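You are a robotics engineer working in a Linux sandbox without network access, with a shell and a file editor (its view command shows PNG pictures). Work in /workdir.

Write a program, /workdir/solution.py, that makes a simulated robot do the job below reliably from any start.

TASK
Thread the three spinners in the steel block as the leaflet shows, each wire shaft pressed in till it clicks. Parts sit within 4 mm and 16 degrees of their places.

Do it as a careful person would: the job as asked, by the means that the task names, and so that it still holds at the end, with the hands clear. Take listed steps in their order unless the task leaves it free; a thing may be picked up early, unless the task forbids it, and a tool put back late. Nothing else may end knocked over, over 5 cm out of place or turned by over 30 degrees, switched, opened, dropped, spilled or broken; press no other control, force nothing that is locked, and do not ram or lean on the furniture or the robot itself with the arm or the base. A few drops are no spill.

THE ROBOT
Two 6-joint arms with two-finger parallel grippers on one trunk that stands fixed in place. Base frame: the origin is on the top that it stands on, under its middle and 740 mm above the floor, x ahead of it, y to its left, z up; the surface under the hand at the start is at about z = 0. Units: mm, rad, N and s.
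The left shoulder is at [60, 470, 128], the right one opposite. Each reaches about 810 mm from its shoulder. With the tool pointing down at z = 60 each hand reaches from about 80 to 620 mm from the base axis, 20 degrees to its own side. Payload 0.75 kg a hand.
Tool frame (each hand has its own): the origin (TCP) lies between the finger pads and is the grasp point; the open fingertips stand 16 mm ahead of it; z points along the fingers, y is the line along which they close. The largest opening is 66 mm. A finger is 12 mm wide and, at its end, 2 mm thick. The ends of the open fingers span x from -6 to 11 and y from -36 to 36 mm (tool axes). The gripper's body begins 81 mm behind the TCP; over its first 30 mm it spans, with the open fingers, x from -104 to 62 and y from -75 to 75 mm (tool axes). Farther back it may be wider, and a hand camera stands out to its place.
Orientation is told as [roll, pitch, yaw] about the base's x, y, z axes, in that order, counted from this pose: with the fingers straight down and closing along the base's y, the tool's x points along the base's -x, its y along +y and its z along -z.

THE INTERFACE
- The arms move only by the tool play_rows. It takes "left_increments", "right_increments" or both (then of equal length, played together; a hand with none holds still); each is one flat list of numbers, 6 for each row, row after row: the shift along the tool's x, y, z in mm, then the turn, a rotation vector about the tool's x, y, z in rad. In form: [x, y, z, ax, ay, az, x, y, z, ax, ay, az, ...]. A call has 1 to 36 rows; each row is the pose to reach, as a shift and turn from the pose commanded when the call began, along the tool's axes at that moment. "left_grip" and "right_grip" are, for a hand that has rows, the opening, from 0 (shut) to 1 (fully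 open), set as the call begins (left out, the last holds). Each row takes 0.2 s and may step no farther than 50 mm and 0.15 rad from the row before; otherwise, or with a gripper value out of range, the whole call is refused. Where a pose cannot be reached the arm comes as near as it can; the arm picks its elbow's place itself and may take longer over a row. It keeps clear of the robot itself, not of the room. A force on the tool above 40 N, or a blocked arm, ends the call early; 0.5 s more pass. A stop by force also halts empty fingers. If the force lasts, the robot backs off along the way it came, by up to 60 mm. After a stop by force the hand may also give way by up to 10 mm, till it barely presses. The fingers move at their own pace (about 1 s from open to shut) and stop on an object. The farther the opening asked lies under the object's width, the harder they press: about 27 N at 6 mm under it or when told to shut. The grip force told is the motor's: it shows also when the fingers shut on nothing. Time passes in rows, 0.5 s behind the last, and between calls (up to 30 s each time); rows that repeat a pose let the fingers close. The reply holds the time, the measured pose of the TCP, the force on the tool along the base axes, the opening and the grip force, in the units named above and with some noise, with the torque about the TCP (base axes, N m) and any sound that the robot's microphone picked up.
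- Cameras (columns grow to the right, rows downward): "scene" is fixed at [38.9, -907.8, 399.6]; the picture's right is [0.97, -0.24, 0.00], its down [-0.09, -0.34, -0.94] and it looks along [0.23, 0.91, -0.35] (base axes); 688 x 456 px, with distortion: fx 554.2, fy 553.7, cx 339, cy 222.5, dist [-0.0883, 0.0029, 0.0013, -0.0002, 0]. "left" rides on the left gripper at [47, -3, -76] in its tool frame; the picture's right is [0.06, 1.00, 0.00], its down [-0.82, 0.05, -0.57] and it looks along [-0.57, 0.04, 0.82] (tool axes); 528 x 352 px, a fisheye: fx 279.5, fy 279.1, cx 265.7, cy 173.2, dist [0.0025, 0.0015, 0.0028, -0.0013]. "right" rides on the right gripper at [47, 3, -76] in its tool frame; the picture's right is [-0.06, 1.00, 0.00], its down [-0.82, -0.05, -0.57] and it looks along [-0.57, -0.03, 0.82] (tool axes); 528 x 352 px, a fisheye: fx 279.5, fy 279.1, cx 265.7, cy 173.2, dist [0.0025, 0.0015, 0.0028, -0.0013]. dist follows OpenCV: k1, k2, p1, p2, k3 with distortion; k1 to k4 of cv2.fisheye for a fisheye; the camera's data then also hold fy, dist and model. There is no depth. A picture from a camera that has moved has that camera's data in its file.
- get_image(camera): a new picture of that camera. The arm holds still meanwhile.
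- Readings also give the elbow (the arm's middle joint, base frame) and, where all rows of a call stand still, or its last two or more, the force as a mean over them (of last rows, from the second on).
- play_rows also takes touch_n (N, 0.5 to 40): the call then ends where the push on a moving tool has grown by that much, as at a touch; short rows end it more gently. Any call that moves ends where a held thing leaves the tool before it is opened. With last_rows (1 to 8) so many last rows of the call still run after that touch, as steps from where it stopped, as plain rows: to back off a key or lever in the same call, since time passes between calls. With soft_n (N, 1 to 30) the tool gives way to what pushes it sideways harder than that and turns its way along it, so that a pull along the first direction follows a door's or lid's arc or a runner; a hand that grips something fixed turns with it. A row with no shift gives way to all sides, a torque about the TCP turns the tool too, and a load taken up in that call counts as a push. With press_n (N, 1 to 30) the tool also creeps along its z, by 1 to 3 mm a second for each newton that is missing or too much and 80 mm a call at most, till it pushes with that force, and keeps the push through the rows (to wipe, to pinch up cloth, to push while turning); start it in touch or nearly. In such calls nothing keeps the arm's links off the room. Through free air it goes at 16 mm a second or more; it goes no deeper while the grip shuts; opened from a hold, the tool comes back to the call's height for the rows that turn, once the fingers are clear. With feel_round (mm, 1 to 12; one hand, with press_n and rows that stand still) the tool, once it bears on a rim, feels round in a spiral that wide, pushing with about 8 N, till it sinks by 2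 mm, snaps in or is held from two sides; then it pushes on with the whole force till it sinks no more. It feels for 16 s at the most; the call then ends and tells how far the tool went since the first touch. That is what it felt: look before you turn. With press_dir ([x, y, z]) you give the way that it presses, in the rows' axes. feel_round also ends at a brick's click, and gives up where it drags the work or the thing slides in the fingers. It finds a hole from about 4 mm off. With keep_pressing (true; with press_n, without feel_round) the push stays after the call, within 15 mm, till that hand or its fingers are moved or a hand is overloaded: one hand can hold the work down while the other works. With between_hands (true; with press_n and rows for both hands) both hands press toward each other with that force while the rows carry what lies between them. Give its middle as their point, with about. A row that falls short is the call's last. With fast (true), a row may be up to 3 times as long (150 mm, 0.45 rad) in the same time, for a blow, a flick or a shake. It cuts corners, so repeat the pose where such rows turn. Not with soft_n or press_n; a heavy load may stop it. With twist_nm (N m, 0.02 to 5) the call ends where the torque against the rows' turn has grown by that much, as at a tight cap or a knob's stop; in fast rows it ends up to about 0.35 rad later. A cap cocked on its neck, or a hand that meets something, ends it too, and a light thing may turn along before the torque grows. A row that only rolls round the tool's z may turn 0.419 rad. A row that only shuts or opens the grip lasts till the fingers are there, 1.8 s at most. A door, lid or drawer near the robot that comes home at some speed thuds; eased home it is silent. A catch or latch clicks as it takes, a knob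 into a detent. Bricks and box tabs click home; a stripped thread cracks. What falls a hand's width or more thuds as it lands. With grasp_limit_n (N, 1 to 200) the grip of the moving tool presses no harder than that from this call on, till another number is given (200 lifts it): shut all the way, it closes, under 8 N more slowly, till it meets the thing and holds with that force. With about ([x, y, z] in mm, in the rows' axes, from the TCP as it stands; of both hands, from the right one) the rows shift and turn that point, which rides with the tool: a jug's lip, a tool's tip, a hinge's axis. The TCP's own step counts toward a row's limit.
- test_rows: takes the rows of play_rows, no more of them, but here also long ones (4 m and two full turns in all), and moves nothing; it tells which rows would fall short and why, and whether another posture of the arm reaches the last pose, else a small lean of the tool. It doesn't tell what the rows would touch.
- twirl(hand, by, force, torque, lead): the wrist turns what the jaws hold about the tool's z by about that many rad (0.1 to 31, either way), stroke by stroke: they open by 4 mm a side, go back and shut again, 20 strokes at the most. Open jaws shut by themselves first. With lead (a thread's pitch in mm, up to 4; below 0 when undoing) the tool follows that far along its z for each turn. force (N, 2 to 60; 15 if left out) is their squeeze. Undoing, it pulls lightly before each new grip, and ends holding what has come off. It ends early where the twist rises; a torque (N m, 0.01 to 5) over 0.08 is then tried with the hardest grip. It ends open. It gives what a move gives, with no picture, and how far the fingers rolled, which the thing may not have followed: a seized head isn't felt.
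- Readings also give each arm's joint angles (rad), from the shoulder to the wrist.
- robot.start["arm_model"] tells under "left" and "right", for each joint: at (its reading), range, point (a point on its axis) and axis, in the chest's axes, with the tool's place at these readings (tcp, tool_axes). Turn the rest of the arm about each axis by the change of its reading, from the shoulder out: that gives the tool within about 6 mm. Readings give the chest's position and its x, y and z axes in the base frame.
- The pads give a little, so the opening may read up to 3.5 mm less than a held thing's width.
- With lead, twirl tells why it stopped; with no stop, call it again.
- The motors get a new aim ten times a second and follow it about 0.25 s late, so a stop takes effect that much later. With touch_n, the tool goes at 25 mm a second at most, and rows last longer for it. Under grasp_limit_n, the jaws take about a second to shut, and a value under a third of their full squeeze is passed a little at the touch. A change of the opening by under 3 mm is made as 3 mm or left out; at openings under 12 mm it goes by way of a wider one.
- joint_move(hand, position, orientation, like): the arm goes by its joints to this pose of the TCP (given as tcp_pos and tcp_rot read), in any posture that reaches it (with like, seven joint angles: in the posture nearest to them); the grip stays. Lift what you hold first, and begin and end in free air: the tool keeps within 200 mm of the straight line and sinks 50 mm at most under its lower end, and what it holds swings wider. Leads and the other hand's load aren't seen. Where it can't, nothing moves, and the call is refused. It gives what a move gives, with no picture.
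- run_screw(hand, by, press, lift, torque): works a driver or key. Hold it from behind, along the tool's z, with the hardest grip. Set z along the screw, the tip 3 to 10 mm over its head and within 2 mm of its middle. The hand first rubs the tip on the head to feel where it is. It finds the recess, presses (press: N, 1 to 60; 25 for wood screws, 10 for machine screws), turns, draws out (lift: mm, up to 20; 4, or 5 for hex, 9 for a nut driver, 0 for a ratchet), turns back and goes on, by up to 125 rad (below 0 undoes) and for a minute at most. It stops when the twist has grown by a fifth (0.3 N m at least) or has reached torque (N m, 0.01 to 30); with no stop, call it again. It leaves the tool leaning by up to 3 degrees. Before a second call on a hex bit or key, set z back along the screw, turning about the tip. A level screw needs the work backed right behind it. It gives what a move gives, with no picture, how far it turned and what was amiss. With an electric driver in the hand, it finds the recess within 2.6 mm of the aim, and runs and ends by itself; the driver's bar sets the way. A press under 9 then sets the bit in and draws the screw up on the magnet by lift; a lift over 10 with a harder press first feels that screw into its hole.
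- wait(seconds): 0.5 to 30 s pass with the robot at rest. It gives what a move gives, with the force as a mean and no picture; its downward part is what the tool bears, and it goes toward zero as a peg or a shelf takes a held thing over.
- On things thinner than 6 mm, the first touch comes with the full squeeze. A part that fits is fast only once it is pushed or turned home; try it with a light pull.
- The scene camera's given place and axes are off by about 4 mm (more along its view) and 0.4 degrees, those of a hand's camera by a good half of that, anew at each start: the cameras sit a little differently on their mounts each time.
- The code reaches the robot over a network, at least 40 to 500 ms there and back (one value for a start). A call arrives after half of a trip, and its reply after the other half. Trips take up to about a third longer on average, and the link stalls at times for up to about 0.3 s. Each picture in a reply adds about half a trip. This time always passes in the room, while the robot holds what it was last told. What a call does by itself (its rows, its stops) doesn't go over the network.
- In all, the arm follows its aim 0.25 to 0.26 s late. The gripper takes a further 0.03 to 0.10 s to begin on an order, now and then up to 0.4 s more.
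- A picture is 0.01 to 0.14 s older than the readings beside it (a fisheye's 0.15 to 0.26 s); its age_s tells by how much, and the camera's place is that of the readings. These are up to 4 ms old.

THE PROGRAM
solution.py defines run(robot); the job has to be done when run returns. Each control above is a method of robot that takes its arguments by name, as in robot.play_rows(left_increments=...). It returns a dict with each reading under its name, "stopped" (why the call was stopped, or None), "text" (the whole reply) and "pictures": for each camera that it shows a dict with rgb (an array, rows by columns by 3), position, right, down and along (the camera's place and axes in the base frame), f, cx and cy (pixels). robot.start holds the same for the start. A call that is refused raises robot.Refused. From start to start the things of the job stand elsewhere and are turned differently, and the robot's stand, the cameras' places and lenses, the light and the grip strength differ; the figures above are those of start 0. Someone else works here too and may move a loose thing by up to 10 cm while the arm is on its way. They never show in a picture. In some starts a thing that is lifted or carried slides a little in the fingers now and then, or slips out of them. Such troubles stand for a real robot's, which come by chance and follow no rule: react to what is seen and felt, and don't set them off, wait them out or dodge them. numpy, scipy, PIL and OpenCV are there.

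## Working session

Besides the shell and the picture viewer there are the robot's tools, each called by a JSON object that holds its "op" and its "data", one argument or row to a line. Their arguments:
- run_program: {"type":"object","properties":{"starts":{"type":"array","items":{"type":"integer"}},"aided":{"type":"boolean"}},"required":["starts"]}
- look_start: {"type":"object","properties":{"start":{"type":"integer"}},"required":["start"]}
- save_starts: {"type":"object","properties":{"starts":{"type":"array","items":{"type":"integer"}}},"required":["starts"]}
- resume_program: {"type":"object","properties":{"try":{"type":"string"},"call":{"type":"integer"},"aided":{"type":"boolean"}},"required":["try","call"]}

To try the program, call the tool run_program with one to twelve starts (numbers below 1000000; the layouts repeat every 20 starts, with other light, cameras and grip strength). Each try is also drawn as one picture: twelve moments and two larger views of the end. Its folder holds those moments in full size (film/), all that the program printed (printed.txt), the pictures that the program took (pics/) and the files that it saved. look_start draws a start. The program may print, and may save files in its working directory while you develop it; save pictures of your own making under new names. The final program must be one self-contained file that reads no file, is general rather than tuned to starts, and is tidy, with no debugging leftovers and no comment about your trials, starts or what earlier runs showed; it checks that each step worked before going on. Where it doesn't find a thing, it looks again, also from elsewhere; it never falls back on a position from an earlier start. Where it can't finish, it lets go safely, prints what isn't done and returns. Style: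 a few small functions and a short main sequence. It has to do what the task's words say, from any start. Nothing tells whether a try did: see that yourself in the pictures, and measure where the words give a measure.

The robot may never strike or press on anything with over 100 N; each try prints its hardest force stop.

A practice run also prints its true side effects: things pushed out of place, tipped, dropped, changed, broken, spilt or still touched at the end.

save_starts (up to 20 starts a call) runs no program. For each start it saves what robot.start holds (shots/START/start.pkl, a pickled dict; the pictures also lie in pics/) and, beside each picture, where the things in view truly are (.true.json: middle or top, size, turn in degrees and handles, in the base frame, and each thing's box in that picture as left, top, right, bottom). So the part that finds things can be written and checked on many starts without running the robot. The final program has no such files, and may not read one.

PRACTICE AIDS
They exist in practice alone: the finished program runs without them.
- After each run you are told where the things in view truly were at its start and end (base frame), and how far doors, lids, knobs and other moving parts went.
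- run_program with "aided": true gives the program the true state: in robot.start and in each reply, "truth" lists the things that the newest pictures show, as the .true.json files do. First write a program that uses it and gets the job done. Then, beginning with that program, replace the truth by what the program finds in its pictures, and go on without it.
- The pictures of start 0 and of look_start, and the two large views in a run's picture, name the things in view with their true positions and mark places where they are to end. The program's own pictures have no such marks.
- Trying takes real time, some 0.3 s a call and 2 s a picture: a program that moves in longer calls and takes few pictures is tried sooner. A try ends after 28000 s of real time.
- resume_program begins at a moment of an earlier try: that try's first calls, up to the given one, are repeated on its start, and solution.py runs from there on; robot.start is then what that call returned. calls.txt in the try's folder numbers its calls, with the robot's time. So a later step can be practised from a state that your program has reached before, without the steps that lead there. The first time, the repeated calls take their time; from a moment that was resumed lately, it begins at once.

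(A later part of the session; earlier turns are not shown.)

```bash
cd /workdir; ls runs/056_start220 runs/056_start220/film; head -5 runs/056_start220/calls.txt; for s in $(seq 220 231); do echo -n "$s: "; grep -o -i -E "snap|click|thud|crack" runs/056_start$s/calls.txt | sort | uniq -c | tr '\n' ' '; echo; done
```

```text
runs/056_start220:
calls.txt
film
film.png
pics
printed.txt
solution.py

runs/056_start220/film:
00_0s.png
01_58s.png
02_116s.png
03_217s.png
04_344s.png
05_536s.png
06_870s.png
07_1073s.png
08_1322s.png
09_1628s.png
10_2006s.png
11_2447s.png
1 0.9 s joint_move
2 2.0 s joint_move
3 5.8 s play_rows
4 9.4 s play_rows
5 13.5 s play_rows
220: 
221: 
222: 
223: 
224: 
225: 
226: 
227: 
228: 
229: 
230: 
231: 
```

View /workdir/runs/056_start227/film.png

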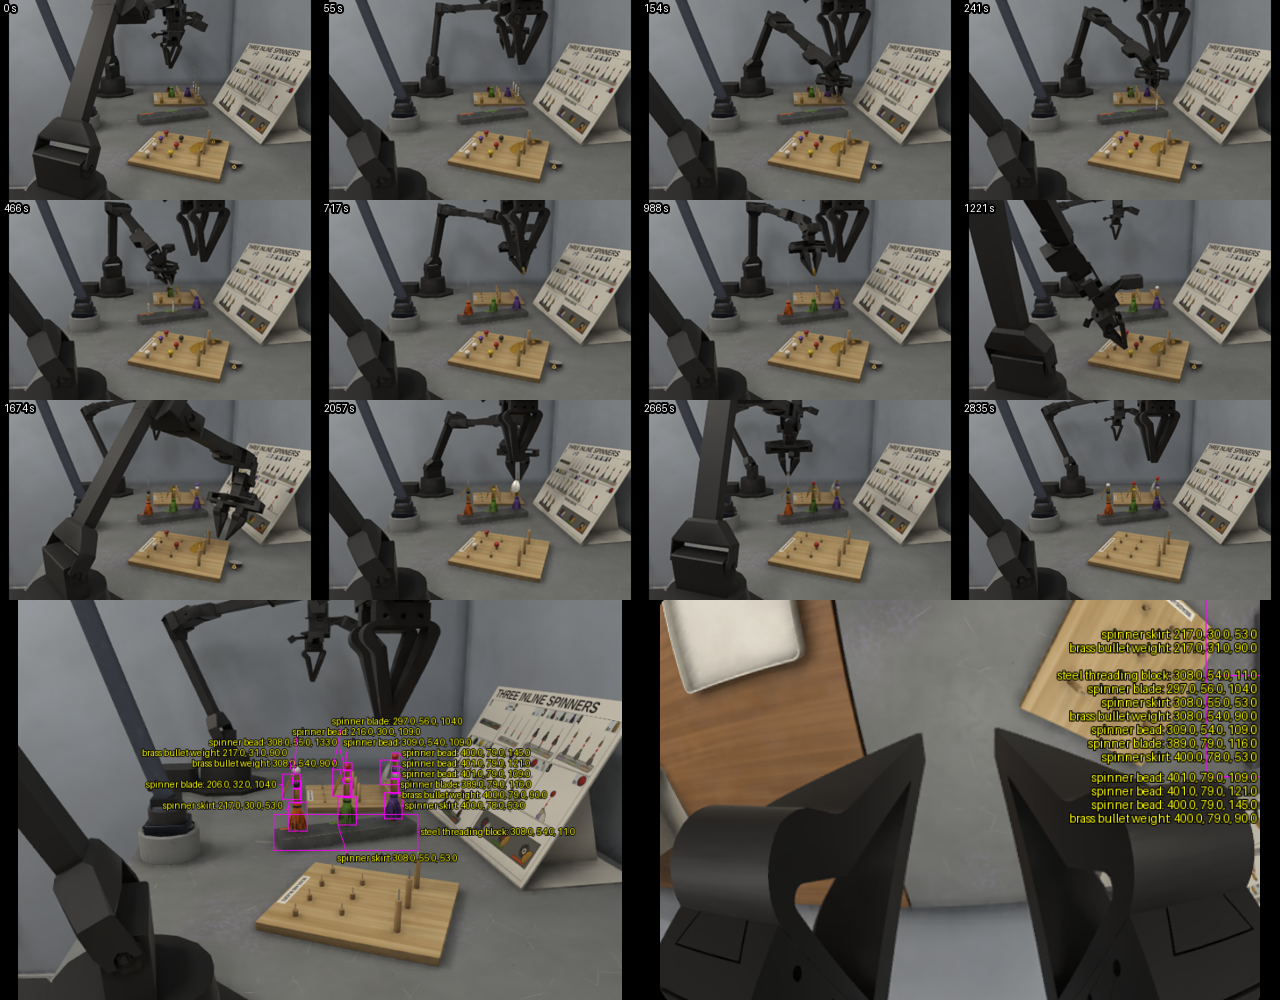

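```bash
cd /workdir && cat > dev/ends.py <<'E'
"""ends.py RUN: the last film frame of each try, cut round the block"""
import sys,glob,json,re
from PIL import Image,ImageDraw
import numpy as np
run=sys.argv[1]
tiles=[]
for d in sorted(glob.glob(f'runs/{run}_start*')):
    f=sorted(glob.glob(d+'/film/11_*'))[0]
    im=Image.open(f).convert('RGB'); w,h=im.size
    box=(int(w*.36),int(h*.30),int(w*.76),int(h*.66))
    t=im.crop(box).resize((480,int(480*(box[3]-box[1])/(box[2]-box[0]))),Image.LANCZOS)
    t=Image.fromarray(np.clip(np.array(t)*1.4,0,255).astype('uint8'))
    ImageDraw.Draw(t).text((4,4),d.split('start')[1],fill=(255,255,0))
    tiles.append(t)
W,H=tiles[0].size
out=Image.new('RGB',(3*W,-(-len(tiles)//3)*H))
for i,t in enumerate(tiles): out.paste(t,(i%3*W,i//3*H))
out.save('pics/ends.png'); print(out.size, im.size)
E
python3 dev/ends.py 056
```

```text
(1440, 1080) (640, 400)
```

View /workdir/pics/ends.png

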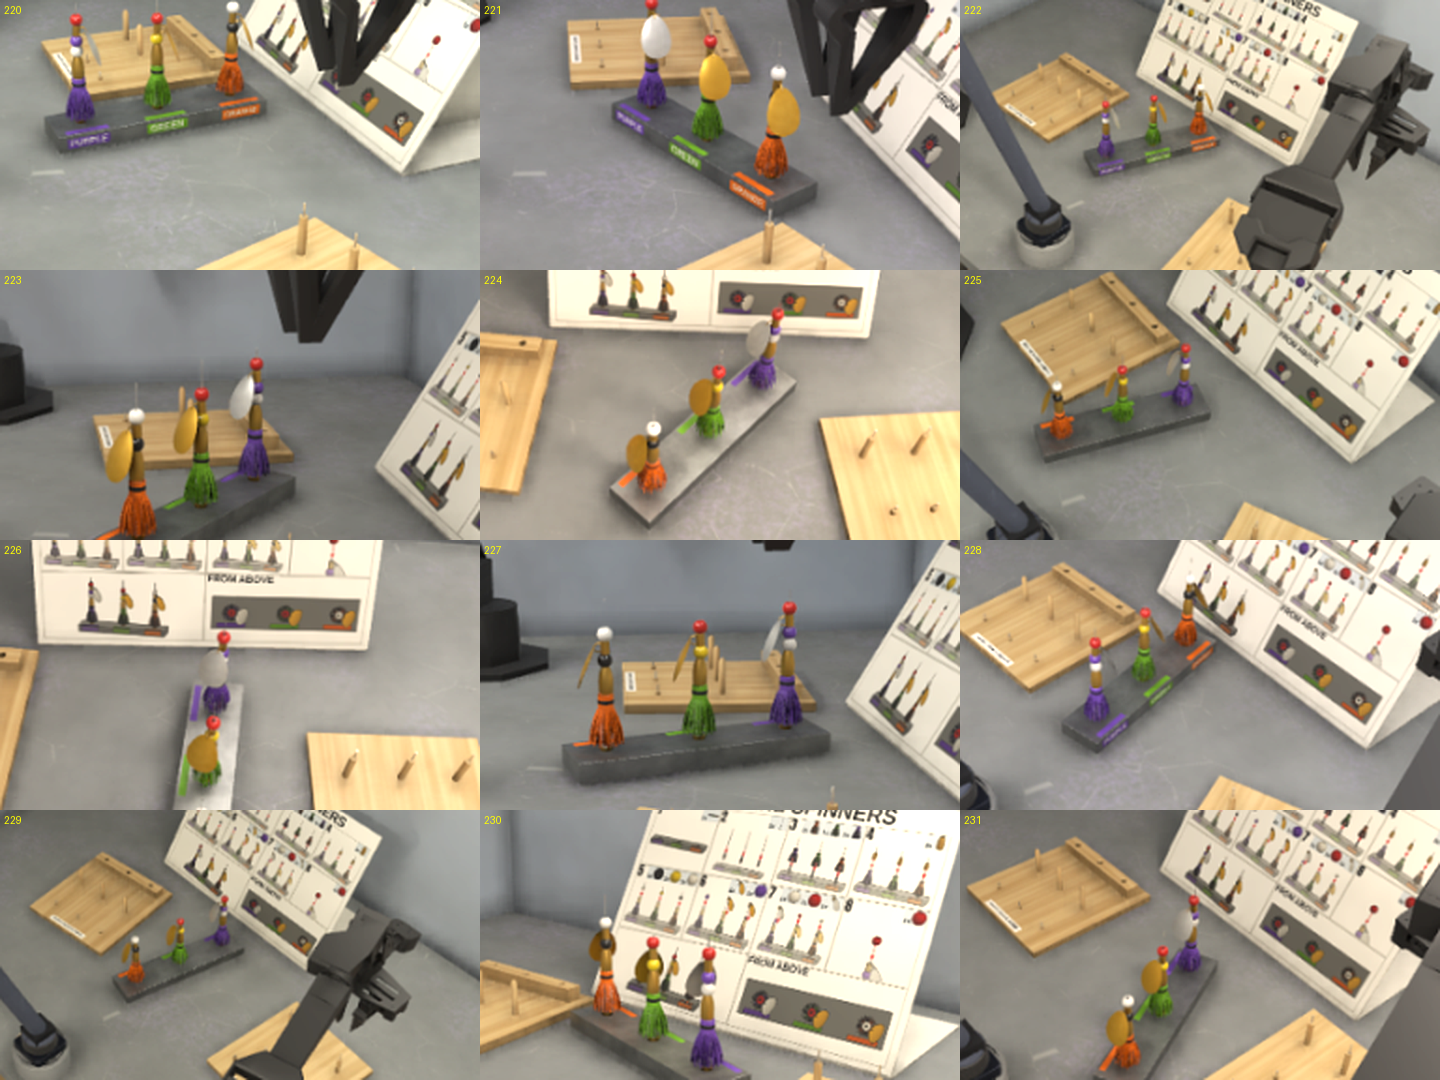

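```bash
cd /workdir && ls runs | awk -F_ '{print $1}' | uniq -c | tail -22; ls -la runs | grep -E "0(3[6-9]|40|4[3-5]|49|5[0-3])_"; ls -lat dev/m1*.py; for f in 15 16 17 18; do echo "=== m$f"; cat dev/m$f.py; done
```

```text
      1 035
      1 036
      1 037
      1 038
      1 039
      1 040
     10 041
     12 042
      1 043
      1 044
      1 045
      1 046
     10 047
      1 048
      1 049
      1 050
      1 051
      1 052
      1 053
      3 054
     12 055
     12 056
drwxr-xr-x   4 agent agent 4096 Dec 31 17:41 036_start156
drwxr-xr-x   4 agent agent 4096 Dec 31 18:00 037_start156
drwxr-xr-x   3 agent agent 4096 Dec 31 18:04 038_start156
drwxr-xr-x   4 agent agent 4096 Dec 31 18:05 039_start156
drwxr-xr-x   4 agent agent 4096 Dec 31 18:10 040_start156
drwxr-xr-x   4 agent agent 4096 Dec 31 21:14 043_start171
drwxr-xr-x   4 agent agent 4096 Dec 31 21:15 044_start171
drwxr-xr-x   4 agent agent 4096 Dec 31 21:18 045_start171
drwxr-xr-x   4 agent agent 4096 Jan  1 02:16 049_start156
drwxr-xr-x   4 agent agent 4096 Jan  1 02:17 050_start156
drwxr-xr-x   4 agent agent 4096 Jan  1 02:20 051_start156
drwxr-xr-x   4 agent agent 4096 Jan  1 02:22 052_start156
drwxr-xr-x   4 agent agent 4096 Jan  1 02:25 053_start156
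-rw-r--r-- 1 agent agent 1064 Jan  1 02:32 dev/m18.py
-rw-r--r-- 1 agent agent 1974 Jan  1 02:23 dev/m17.py
-rw-r--r-- 1 agent agent 4372 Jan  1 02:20 dev/m16.py
-rw-r--r-- 1 agent agent 3928 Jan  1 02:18 dev/m15.py
-rw-r--r-- 1 agent agent 2089 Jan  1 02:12 dev/m14.py
-rw-r--r-- 1 agent agent  961 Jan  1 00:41 dev/m13.py
-rw-r--r-- 1 agent agent  390 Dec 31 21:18 dev/m11.py
-rw-r--r-- 1 agent agent 1583 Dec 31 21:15 dev/m12.py
-rw-r--r-- 1 agent agent 1496 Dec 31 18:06 dev/m10.py
-rw-r--r-- 1 agent agent 2849 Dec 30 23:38 dev/m1.py
=== m15

FINGERTIPS = np.array([2.25, 0, 16])
def arm_balls(arm, q):
    """Balls that fill an arm and its gripper in this posture."""
    p, R, elbow, wrist = arm.forward(q)
    points = np.vstack([solid.edges(20) for solid in GRIPPER])
    points = points[np.unique(points // 22, axis=0, return_index=True)[1]]
    return np.vstack([rod(arm.shoulder, elbow, 70, 50), rod(elbow, wrist, 60, 50),
                      np.c_[p + points @ R.T, np.interp(points[:, 2], (-80, 16), (24, 12))]])
def hold_board(bench, grasp, board):
    """Presses the other hand's fingertips on a board beside a planned grasp; tells whether there was a way."""
    hand, taker = bench.other(grasp.hand), grasp.hand.arm
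    room = bench.room(hand)
    room.balls = np.vstack([room.balls] + [arm_balls(taker, taker.inverse(grasp.p + rise * UP, grasp.R)) for rise in (0, 30, 60)])
    spots = board.at(grid(np.arange(-90, 91, 15), np.arange(-75, 76, 15), BOARD_TOP))
    far, R = np.linalg.norm(spots - grasp.p, axis=1), tool_axes(*np.radians(grid(np.arange(0, 360, 20), (20, 35, 50, 60))).T)
    j, k = grid(np.flatnonzero((far < 110) & (far > 55)), np.arange(len(R))).astype(int).T
    p = spots[j] - R[k] @ FINGERTIPS
    low, high = (hand.arm.inverse(p + rise * UP, R[k]) for rise in (9, 40))
    cost = far[j] / 8 + np.maximum(room_cost(room, low, 0.0), room_cost(room, high, 0.0)) + hand.arm.strain(low)
    best = np.nan_to_num(cost, nan=np.inf, posinf=np.inf).argmin()
    note(' hold', spots[j[best]], 'far %.0f cost %.1f' % (far[j[best]], cost[best]), 'slant %.0f' % np.degrees(np.arccos(-R[k[best], 2, 2])))  #D
    if not np.isfinite(cost[best]):
        return False
    hand.grip(0, 6)
    bench.room(hand).travel(high[best])
    for rise in (20, 10, 3):
        hand.line(p[best] + rise * UP, R[k[best]], step=4, learn=rise > 10)
    hand.bear_down(27)
    note('  holding', hand.pose[0] - p[best], hand.force)  #D
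    return True
def run(robot):
    bench = Bench((Hand(robot, 'left'), Hand(robot, 'right')))
    def tell(*w):
        truth = robot.get_image(camera='scene')['truth']
        note('   ', *w, 'op', hand.opening, 'F', hand.force, hand.pose[0] - p, [(t['name'][-6:], t['centre'], t.get('tilt')) for t in truth if 'centre' in t and t['centre'][1] > 100 and t['centre'][1] < 240])
    try:
        if not resumed(robot, bench): get_ready(bench)
        checkpoint(bench); hand = bench.hands[0]
        thing = max([t for t in bench.loose if t.shape is WEIGHT], key=lambda t: t.p[2])
        lean50 = lambda held: 10 * abs(held.axis[0] + 0.77)
        grasp = look_and_plan(bench, plan_grasp(bench, hand, thing, lean50), lean50)
        park(bench, hand)
        assert hold_board(bench, grasp, bench.boards[-1])
        helper = bench.hands[1]
        def room(h, but=None, _room=bench.room):
            r = _room(h, but); n = len(Room(h, helper).balls); r.balls = np.vstack([arm_balls(helper.arm, helper.joints), r.balls[n:]]); return r
        bench.room = room
        hand.held = close_on(bench, grasp); p, R = hand.pose; tell('shut', grasp)
        pivot = thing.p + 7 * UP
        axes = dict(across=unit(np.cross(R[:, 1], UP)), closing=R[:, 1], upright=UP)
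        for pull in (10, 16):
            for name, axis in axes.items():
                for k in range(2):
                    angles = np.radians(14 if name != 'upright' else 25) * np.sin(np.arange(1, 49) * np.pi / 8)
                    T = turn(angles[:, None] * axis)
                    path = hand.arm.inverse(pivot + pull * UP + T @ (p - pivot), T @ R)
                    if not hand.arm.allows(path, 0).all(): note('limits', name); break
                    hand.follow(path, learn=False); tell(pull, name)
                if hand.pose[0][2] > p[2] + pull - 3: break
        hand.line(p, R, step=2, learn=False); hand.grip(26, 4); tell('end')
    except Exception: note(traceback.format_exc()); print(traceback.format_exc()[-600:])
    finally: dump(bench)
=== m16

FINGERTIPS = np.array([2.25, 0, 16])
def arm_balls(arm, q):
    """Balls that fill an arm and its gripper in this posture."""
    p, R, elbow, wrist = arm.forward(q)
    points = np.vstack([solid.edges(20) for solid in GRIPPER])
    points = points[np.unique(points // 22, axis=0, return_index=True)[1]]
    return np.vstack([rod(arm.shoulder, elbow, 70, 50), rod(elbow, wrist, 60, 50),
                      np.c_[p + points @ R.T, np.interp(points[:, 2], (-80, 16), (24, 12))]])
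def hold_board(bench, grasp, board):
    """Presses the other hand's fingertips on a board beside a planned grasp; tells whether there was a way."""
    hand, taker = bench.other(grasp.hand), grasp.hand.arm
    room = bench.room(hand)
    room.balls = np.vstack([room.balls] + [arm_balls(taker, taker.inverse(grasp.p + rise * UP, grasp.R)) for rise in (0, 30, 60)])
    spots = board.at(grid(np.arange(-90, 91, 15), np.arange(-75, 76, 15), BOARD_TOP))
    far, R = np.linalg.norm(spots - grasp.p, axis=1), tool_axes(*np.radians(grid(np.arange(0, 360, 20), (20, 35, 50, 60))).T)
    j, k = grid(np.flatnonzero((far < 110) & (far > 55)), np.arange(len(R))).astype(int).T
    p = spots[j] - R[k] @ FINGERTIPS
    low, high = (hand.arm.inverse(p + rise * UP, R[k]) for rise in (9, 40))
    cost = far[j] / 8 + np.maximum(room_cost(room, low, 0.0), room_cost(room, high, 0.0)) + hand.arm.strain(low)
    best = np.nan_to_num(cost, nan=np.inf, posinf=np.inf).argmin()
    note(' hold', spots[j[best]], 'far %.0f cost %.1f' % (far[j[best]], cost[best]), 'slant %.0f' % np.degrees(np.arccos(-R[k[best], 2, 2])))  #D
    if not np.isfinite(cost[best]):
        return False
    hand.grip(0, 6)
    bench.room(hand).travel(high[best])
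    for rise in (20, 10, 3):
        hand.line(p[best] + rise * UP, R[k[best]], step=4, learn=rise > 10)
    hand.bear_down(27)
    note('  holding', hand.pose[0] - p[best], hand.force)  #D
    return True
def run(robot):
    bench = Bench((Hand(robot, 'left'), Hand(robot, 'right')))
    def tell(*w):
        truth = robot.get_image(camera='scene')['truth']
        note('   ', *w, 'op', hand.opening, 'F', hand.force, hand.pose[0] - p, [(t['name'][-6:], t['centre'], t.get('tilt')) for t in truth if 'centre' in t and t['centre'][1] > 100 and t['centre'][1] < 240])
    try:
        if not resumed(robot, bench): get_ready(bench)
        checkpoint(bench); hand = bench.hands[0]
        thing = max([t for t in bench.loose if t.shape is WEIGHT], key=lambda t: t.p[2])
        lean50 = lambda held: 10 * abs(held.axis[0] + 0.77)
        grasp = look_and_plan(bench, plan_grasp(bench, hand, thing, lean50), lean50)
        board = bench.boards[-1]; way = unit((board.at((-70, -62, 0)) - thing.p) * [1, 1, 0]); note('way', way, board.at((-70, -62, 0)) - thing.p)
        grasp.R = tool_axes(np.radians(25), np.radians(45)); grasp.p = thing.p + 6 * UP - grasp.R @ (2.5, 0, 9)
        park(bench, hand)
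        assert hold_board(bench, grasp, bench.boards[-1])
        helper = bench.hands[1]
        def room(h, but=None, _room=bench.room):
            r = _room(h, but); n = len(Room(h, helper).balls); r.balls = np.vstack([arm_balls(helper.arm, helper.joints), r.balls[n:]]); return r
        bench.room = room
        hand.held = close_on(bench, grasp); p, R = hand.pose; tell('shut', grasp)
        pivot = thing.p + 7 * UP; axis = np.cross(UP, way); J = hand.arm.jacobian(hand.joints); rest = hand.aim
        for push in (6, 12, 18, 24, 30):
            aim = rest + (push * way + 3 * UP) @ J[:3] / JOINT_STIFFNESS
            hand.send([(hand.aim + aim) / 2, aim, aim, aim]); tell('push', push)
            for amp in (8, 16):
                T = turn(np.radians(amp) * np.sin(np.arange(1, 33) * np.pi / 8)[:, None] * axis)
                path = hand.arm.inverse(pivot + T @ (p - pivot), T @ R)
                if not hand.arm.allows(path, 0).all(): note('limits', amp); break
                hand.send(np.vstack([aim + path - path[-1], aim, aim])); tell('  rocked', amp)
            if (hand.pose[0] - p) @ way > 12: break
        hand.ease_off(); p = hand.pose[0]
        for rise in (6, 12, 18): hand.line(p + rise * UP, R, step=2, learn=False); tell('lift', rise)
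        hand.line(p, R, step=2, learn=False); hand.grip(26, 4); tell('end')
    except Exception: note(traceback.format_exc()); print(traceback.format_exc()[-600:])
    finally: dump(bench)
=== m17

CORNER = np.array([9.5, 0, 16.0])
def run(robot):
    bench = Bench((Hand(robot, 'left'), Hand(robot, 'right')))
    def tell(*w):
        truth = robot.get_image(camera='scene')['truth']
        note('   ', *w, 'op', hand.opening, 'F', hand.force, hand.reply['left_moment'], [(t['name'][-6:], t['centre'], t.get('tilt')) for t in truth if 'centre' in t and t['centre'][1] > 100 and t['centre'][1] < 240])
    try:
        if not resumed(robot, bench): get_ready(bench)
        checkpoint(bench); hand = bench.hands[0]
        thing = max([t for t in bench.loose if t.shape is WEIGHT], key=lambda t: t.p[2])
        grasp = look_and_plan(bench, plan_grasp(bench, hand, thing, lambda held: 10 * abs(held.axis[0] + 0.77)), lambda held: 0.0)
        heading = np.radians(-30); ahead = about(2, heading)[:, 0]; REACH = 9.0
        def pose(lean, height):
            R = tool_axes(heading, np.radians(lean)); return np.r_[thing.p[:2], 12 + height] + REACH * ahead - R @ CORNER, R
        hand.grip(26, 4); tell('start', thing.p)
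        p, R = pose(56, 1.0); bench.room(hand).travel(hand.arm.inverse(p - 30 * R[:, 2], R))
        for stroke in range(3):
            hand.home_in(p, R, -R[:, 2], (17, 9, 4, 0) if stroke == 0 else (6, 3, 0), 0.9)
            hand.grip(0, 6, grasp_limit_n=200); tell('shut', hand.pose[0] - p)
            for lean in (56, 51, 46, 41, 36, 31):
                q = hand.arm.inverse(*pose(lean, 0)); push = -9 * hand.arm.jacobian(q)[2] / JOINT_STIFFNESS
                hand.follow(np.linspace(hand.joints, q + push, 4)[1:], learn=False); tell('lean', lean, '%.1f' % np.degrees(np.arccos(-hand.pose[1][2, 2])), hand.pose[0] - pose(lean, 0)[0])
            hand.grip(26, 4); hand.line(*pose(31, 6), step=3, learn=False); tell('open')
            hand.line(p - 8 * R[:, 2], R, step=3)
        hand.line(p - 30 * R[:, 2], R); tell('end')
    except Exception: note(traceback.format_exc()); print(traceback.format_exc()[-600:])
    finally: dump(bench)
=== m18
def run(robot):
    left, right = hands = Hand(robot, 'left'), Hand(robot, 'right')
    for h in hands: h.sync()
    slabs = [Slab((300, 0, 0), np.eye(3), (300, 600, 180))]
    for h, o in (hands, hands[::-1]): Room(h, o, slabs=slabs).travel(parked(h))
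    Room(right, left, slabs=slabs).travel(right.arm.inverse(np.array([270., -60, 380]), tool_axes(np.radians(118), np.radians(68))))
    right.look()
    for lift, waists in ((-32, range(12, 36, 2)), (-17, range(36, 80, 4)), (-24, range(22, 50, 2))):
        for waist in waists:
            left.swing([np.radians([waist, lift, 85 - lift, 0, 85, 0])], 12)
            if 'leant' in left.reply['text']:
                q = left.q; back = -300 * np.sin(q[1])
                print('lean at', np.degrees(q[:2]).round(1), 'sideways %.0f' % ((back + 25) * np.sin(q[0]) + 45 * np.cos(q[0])), [l for l in left.reply['text'].splitlines() if 'leant' in l])
                right.look()
                break
        else: print('free', lift, waist)
        left.swing([np.radians([10, lift, 85 - lift, 0, 85, 0])], 20)
```

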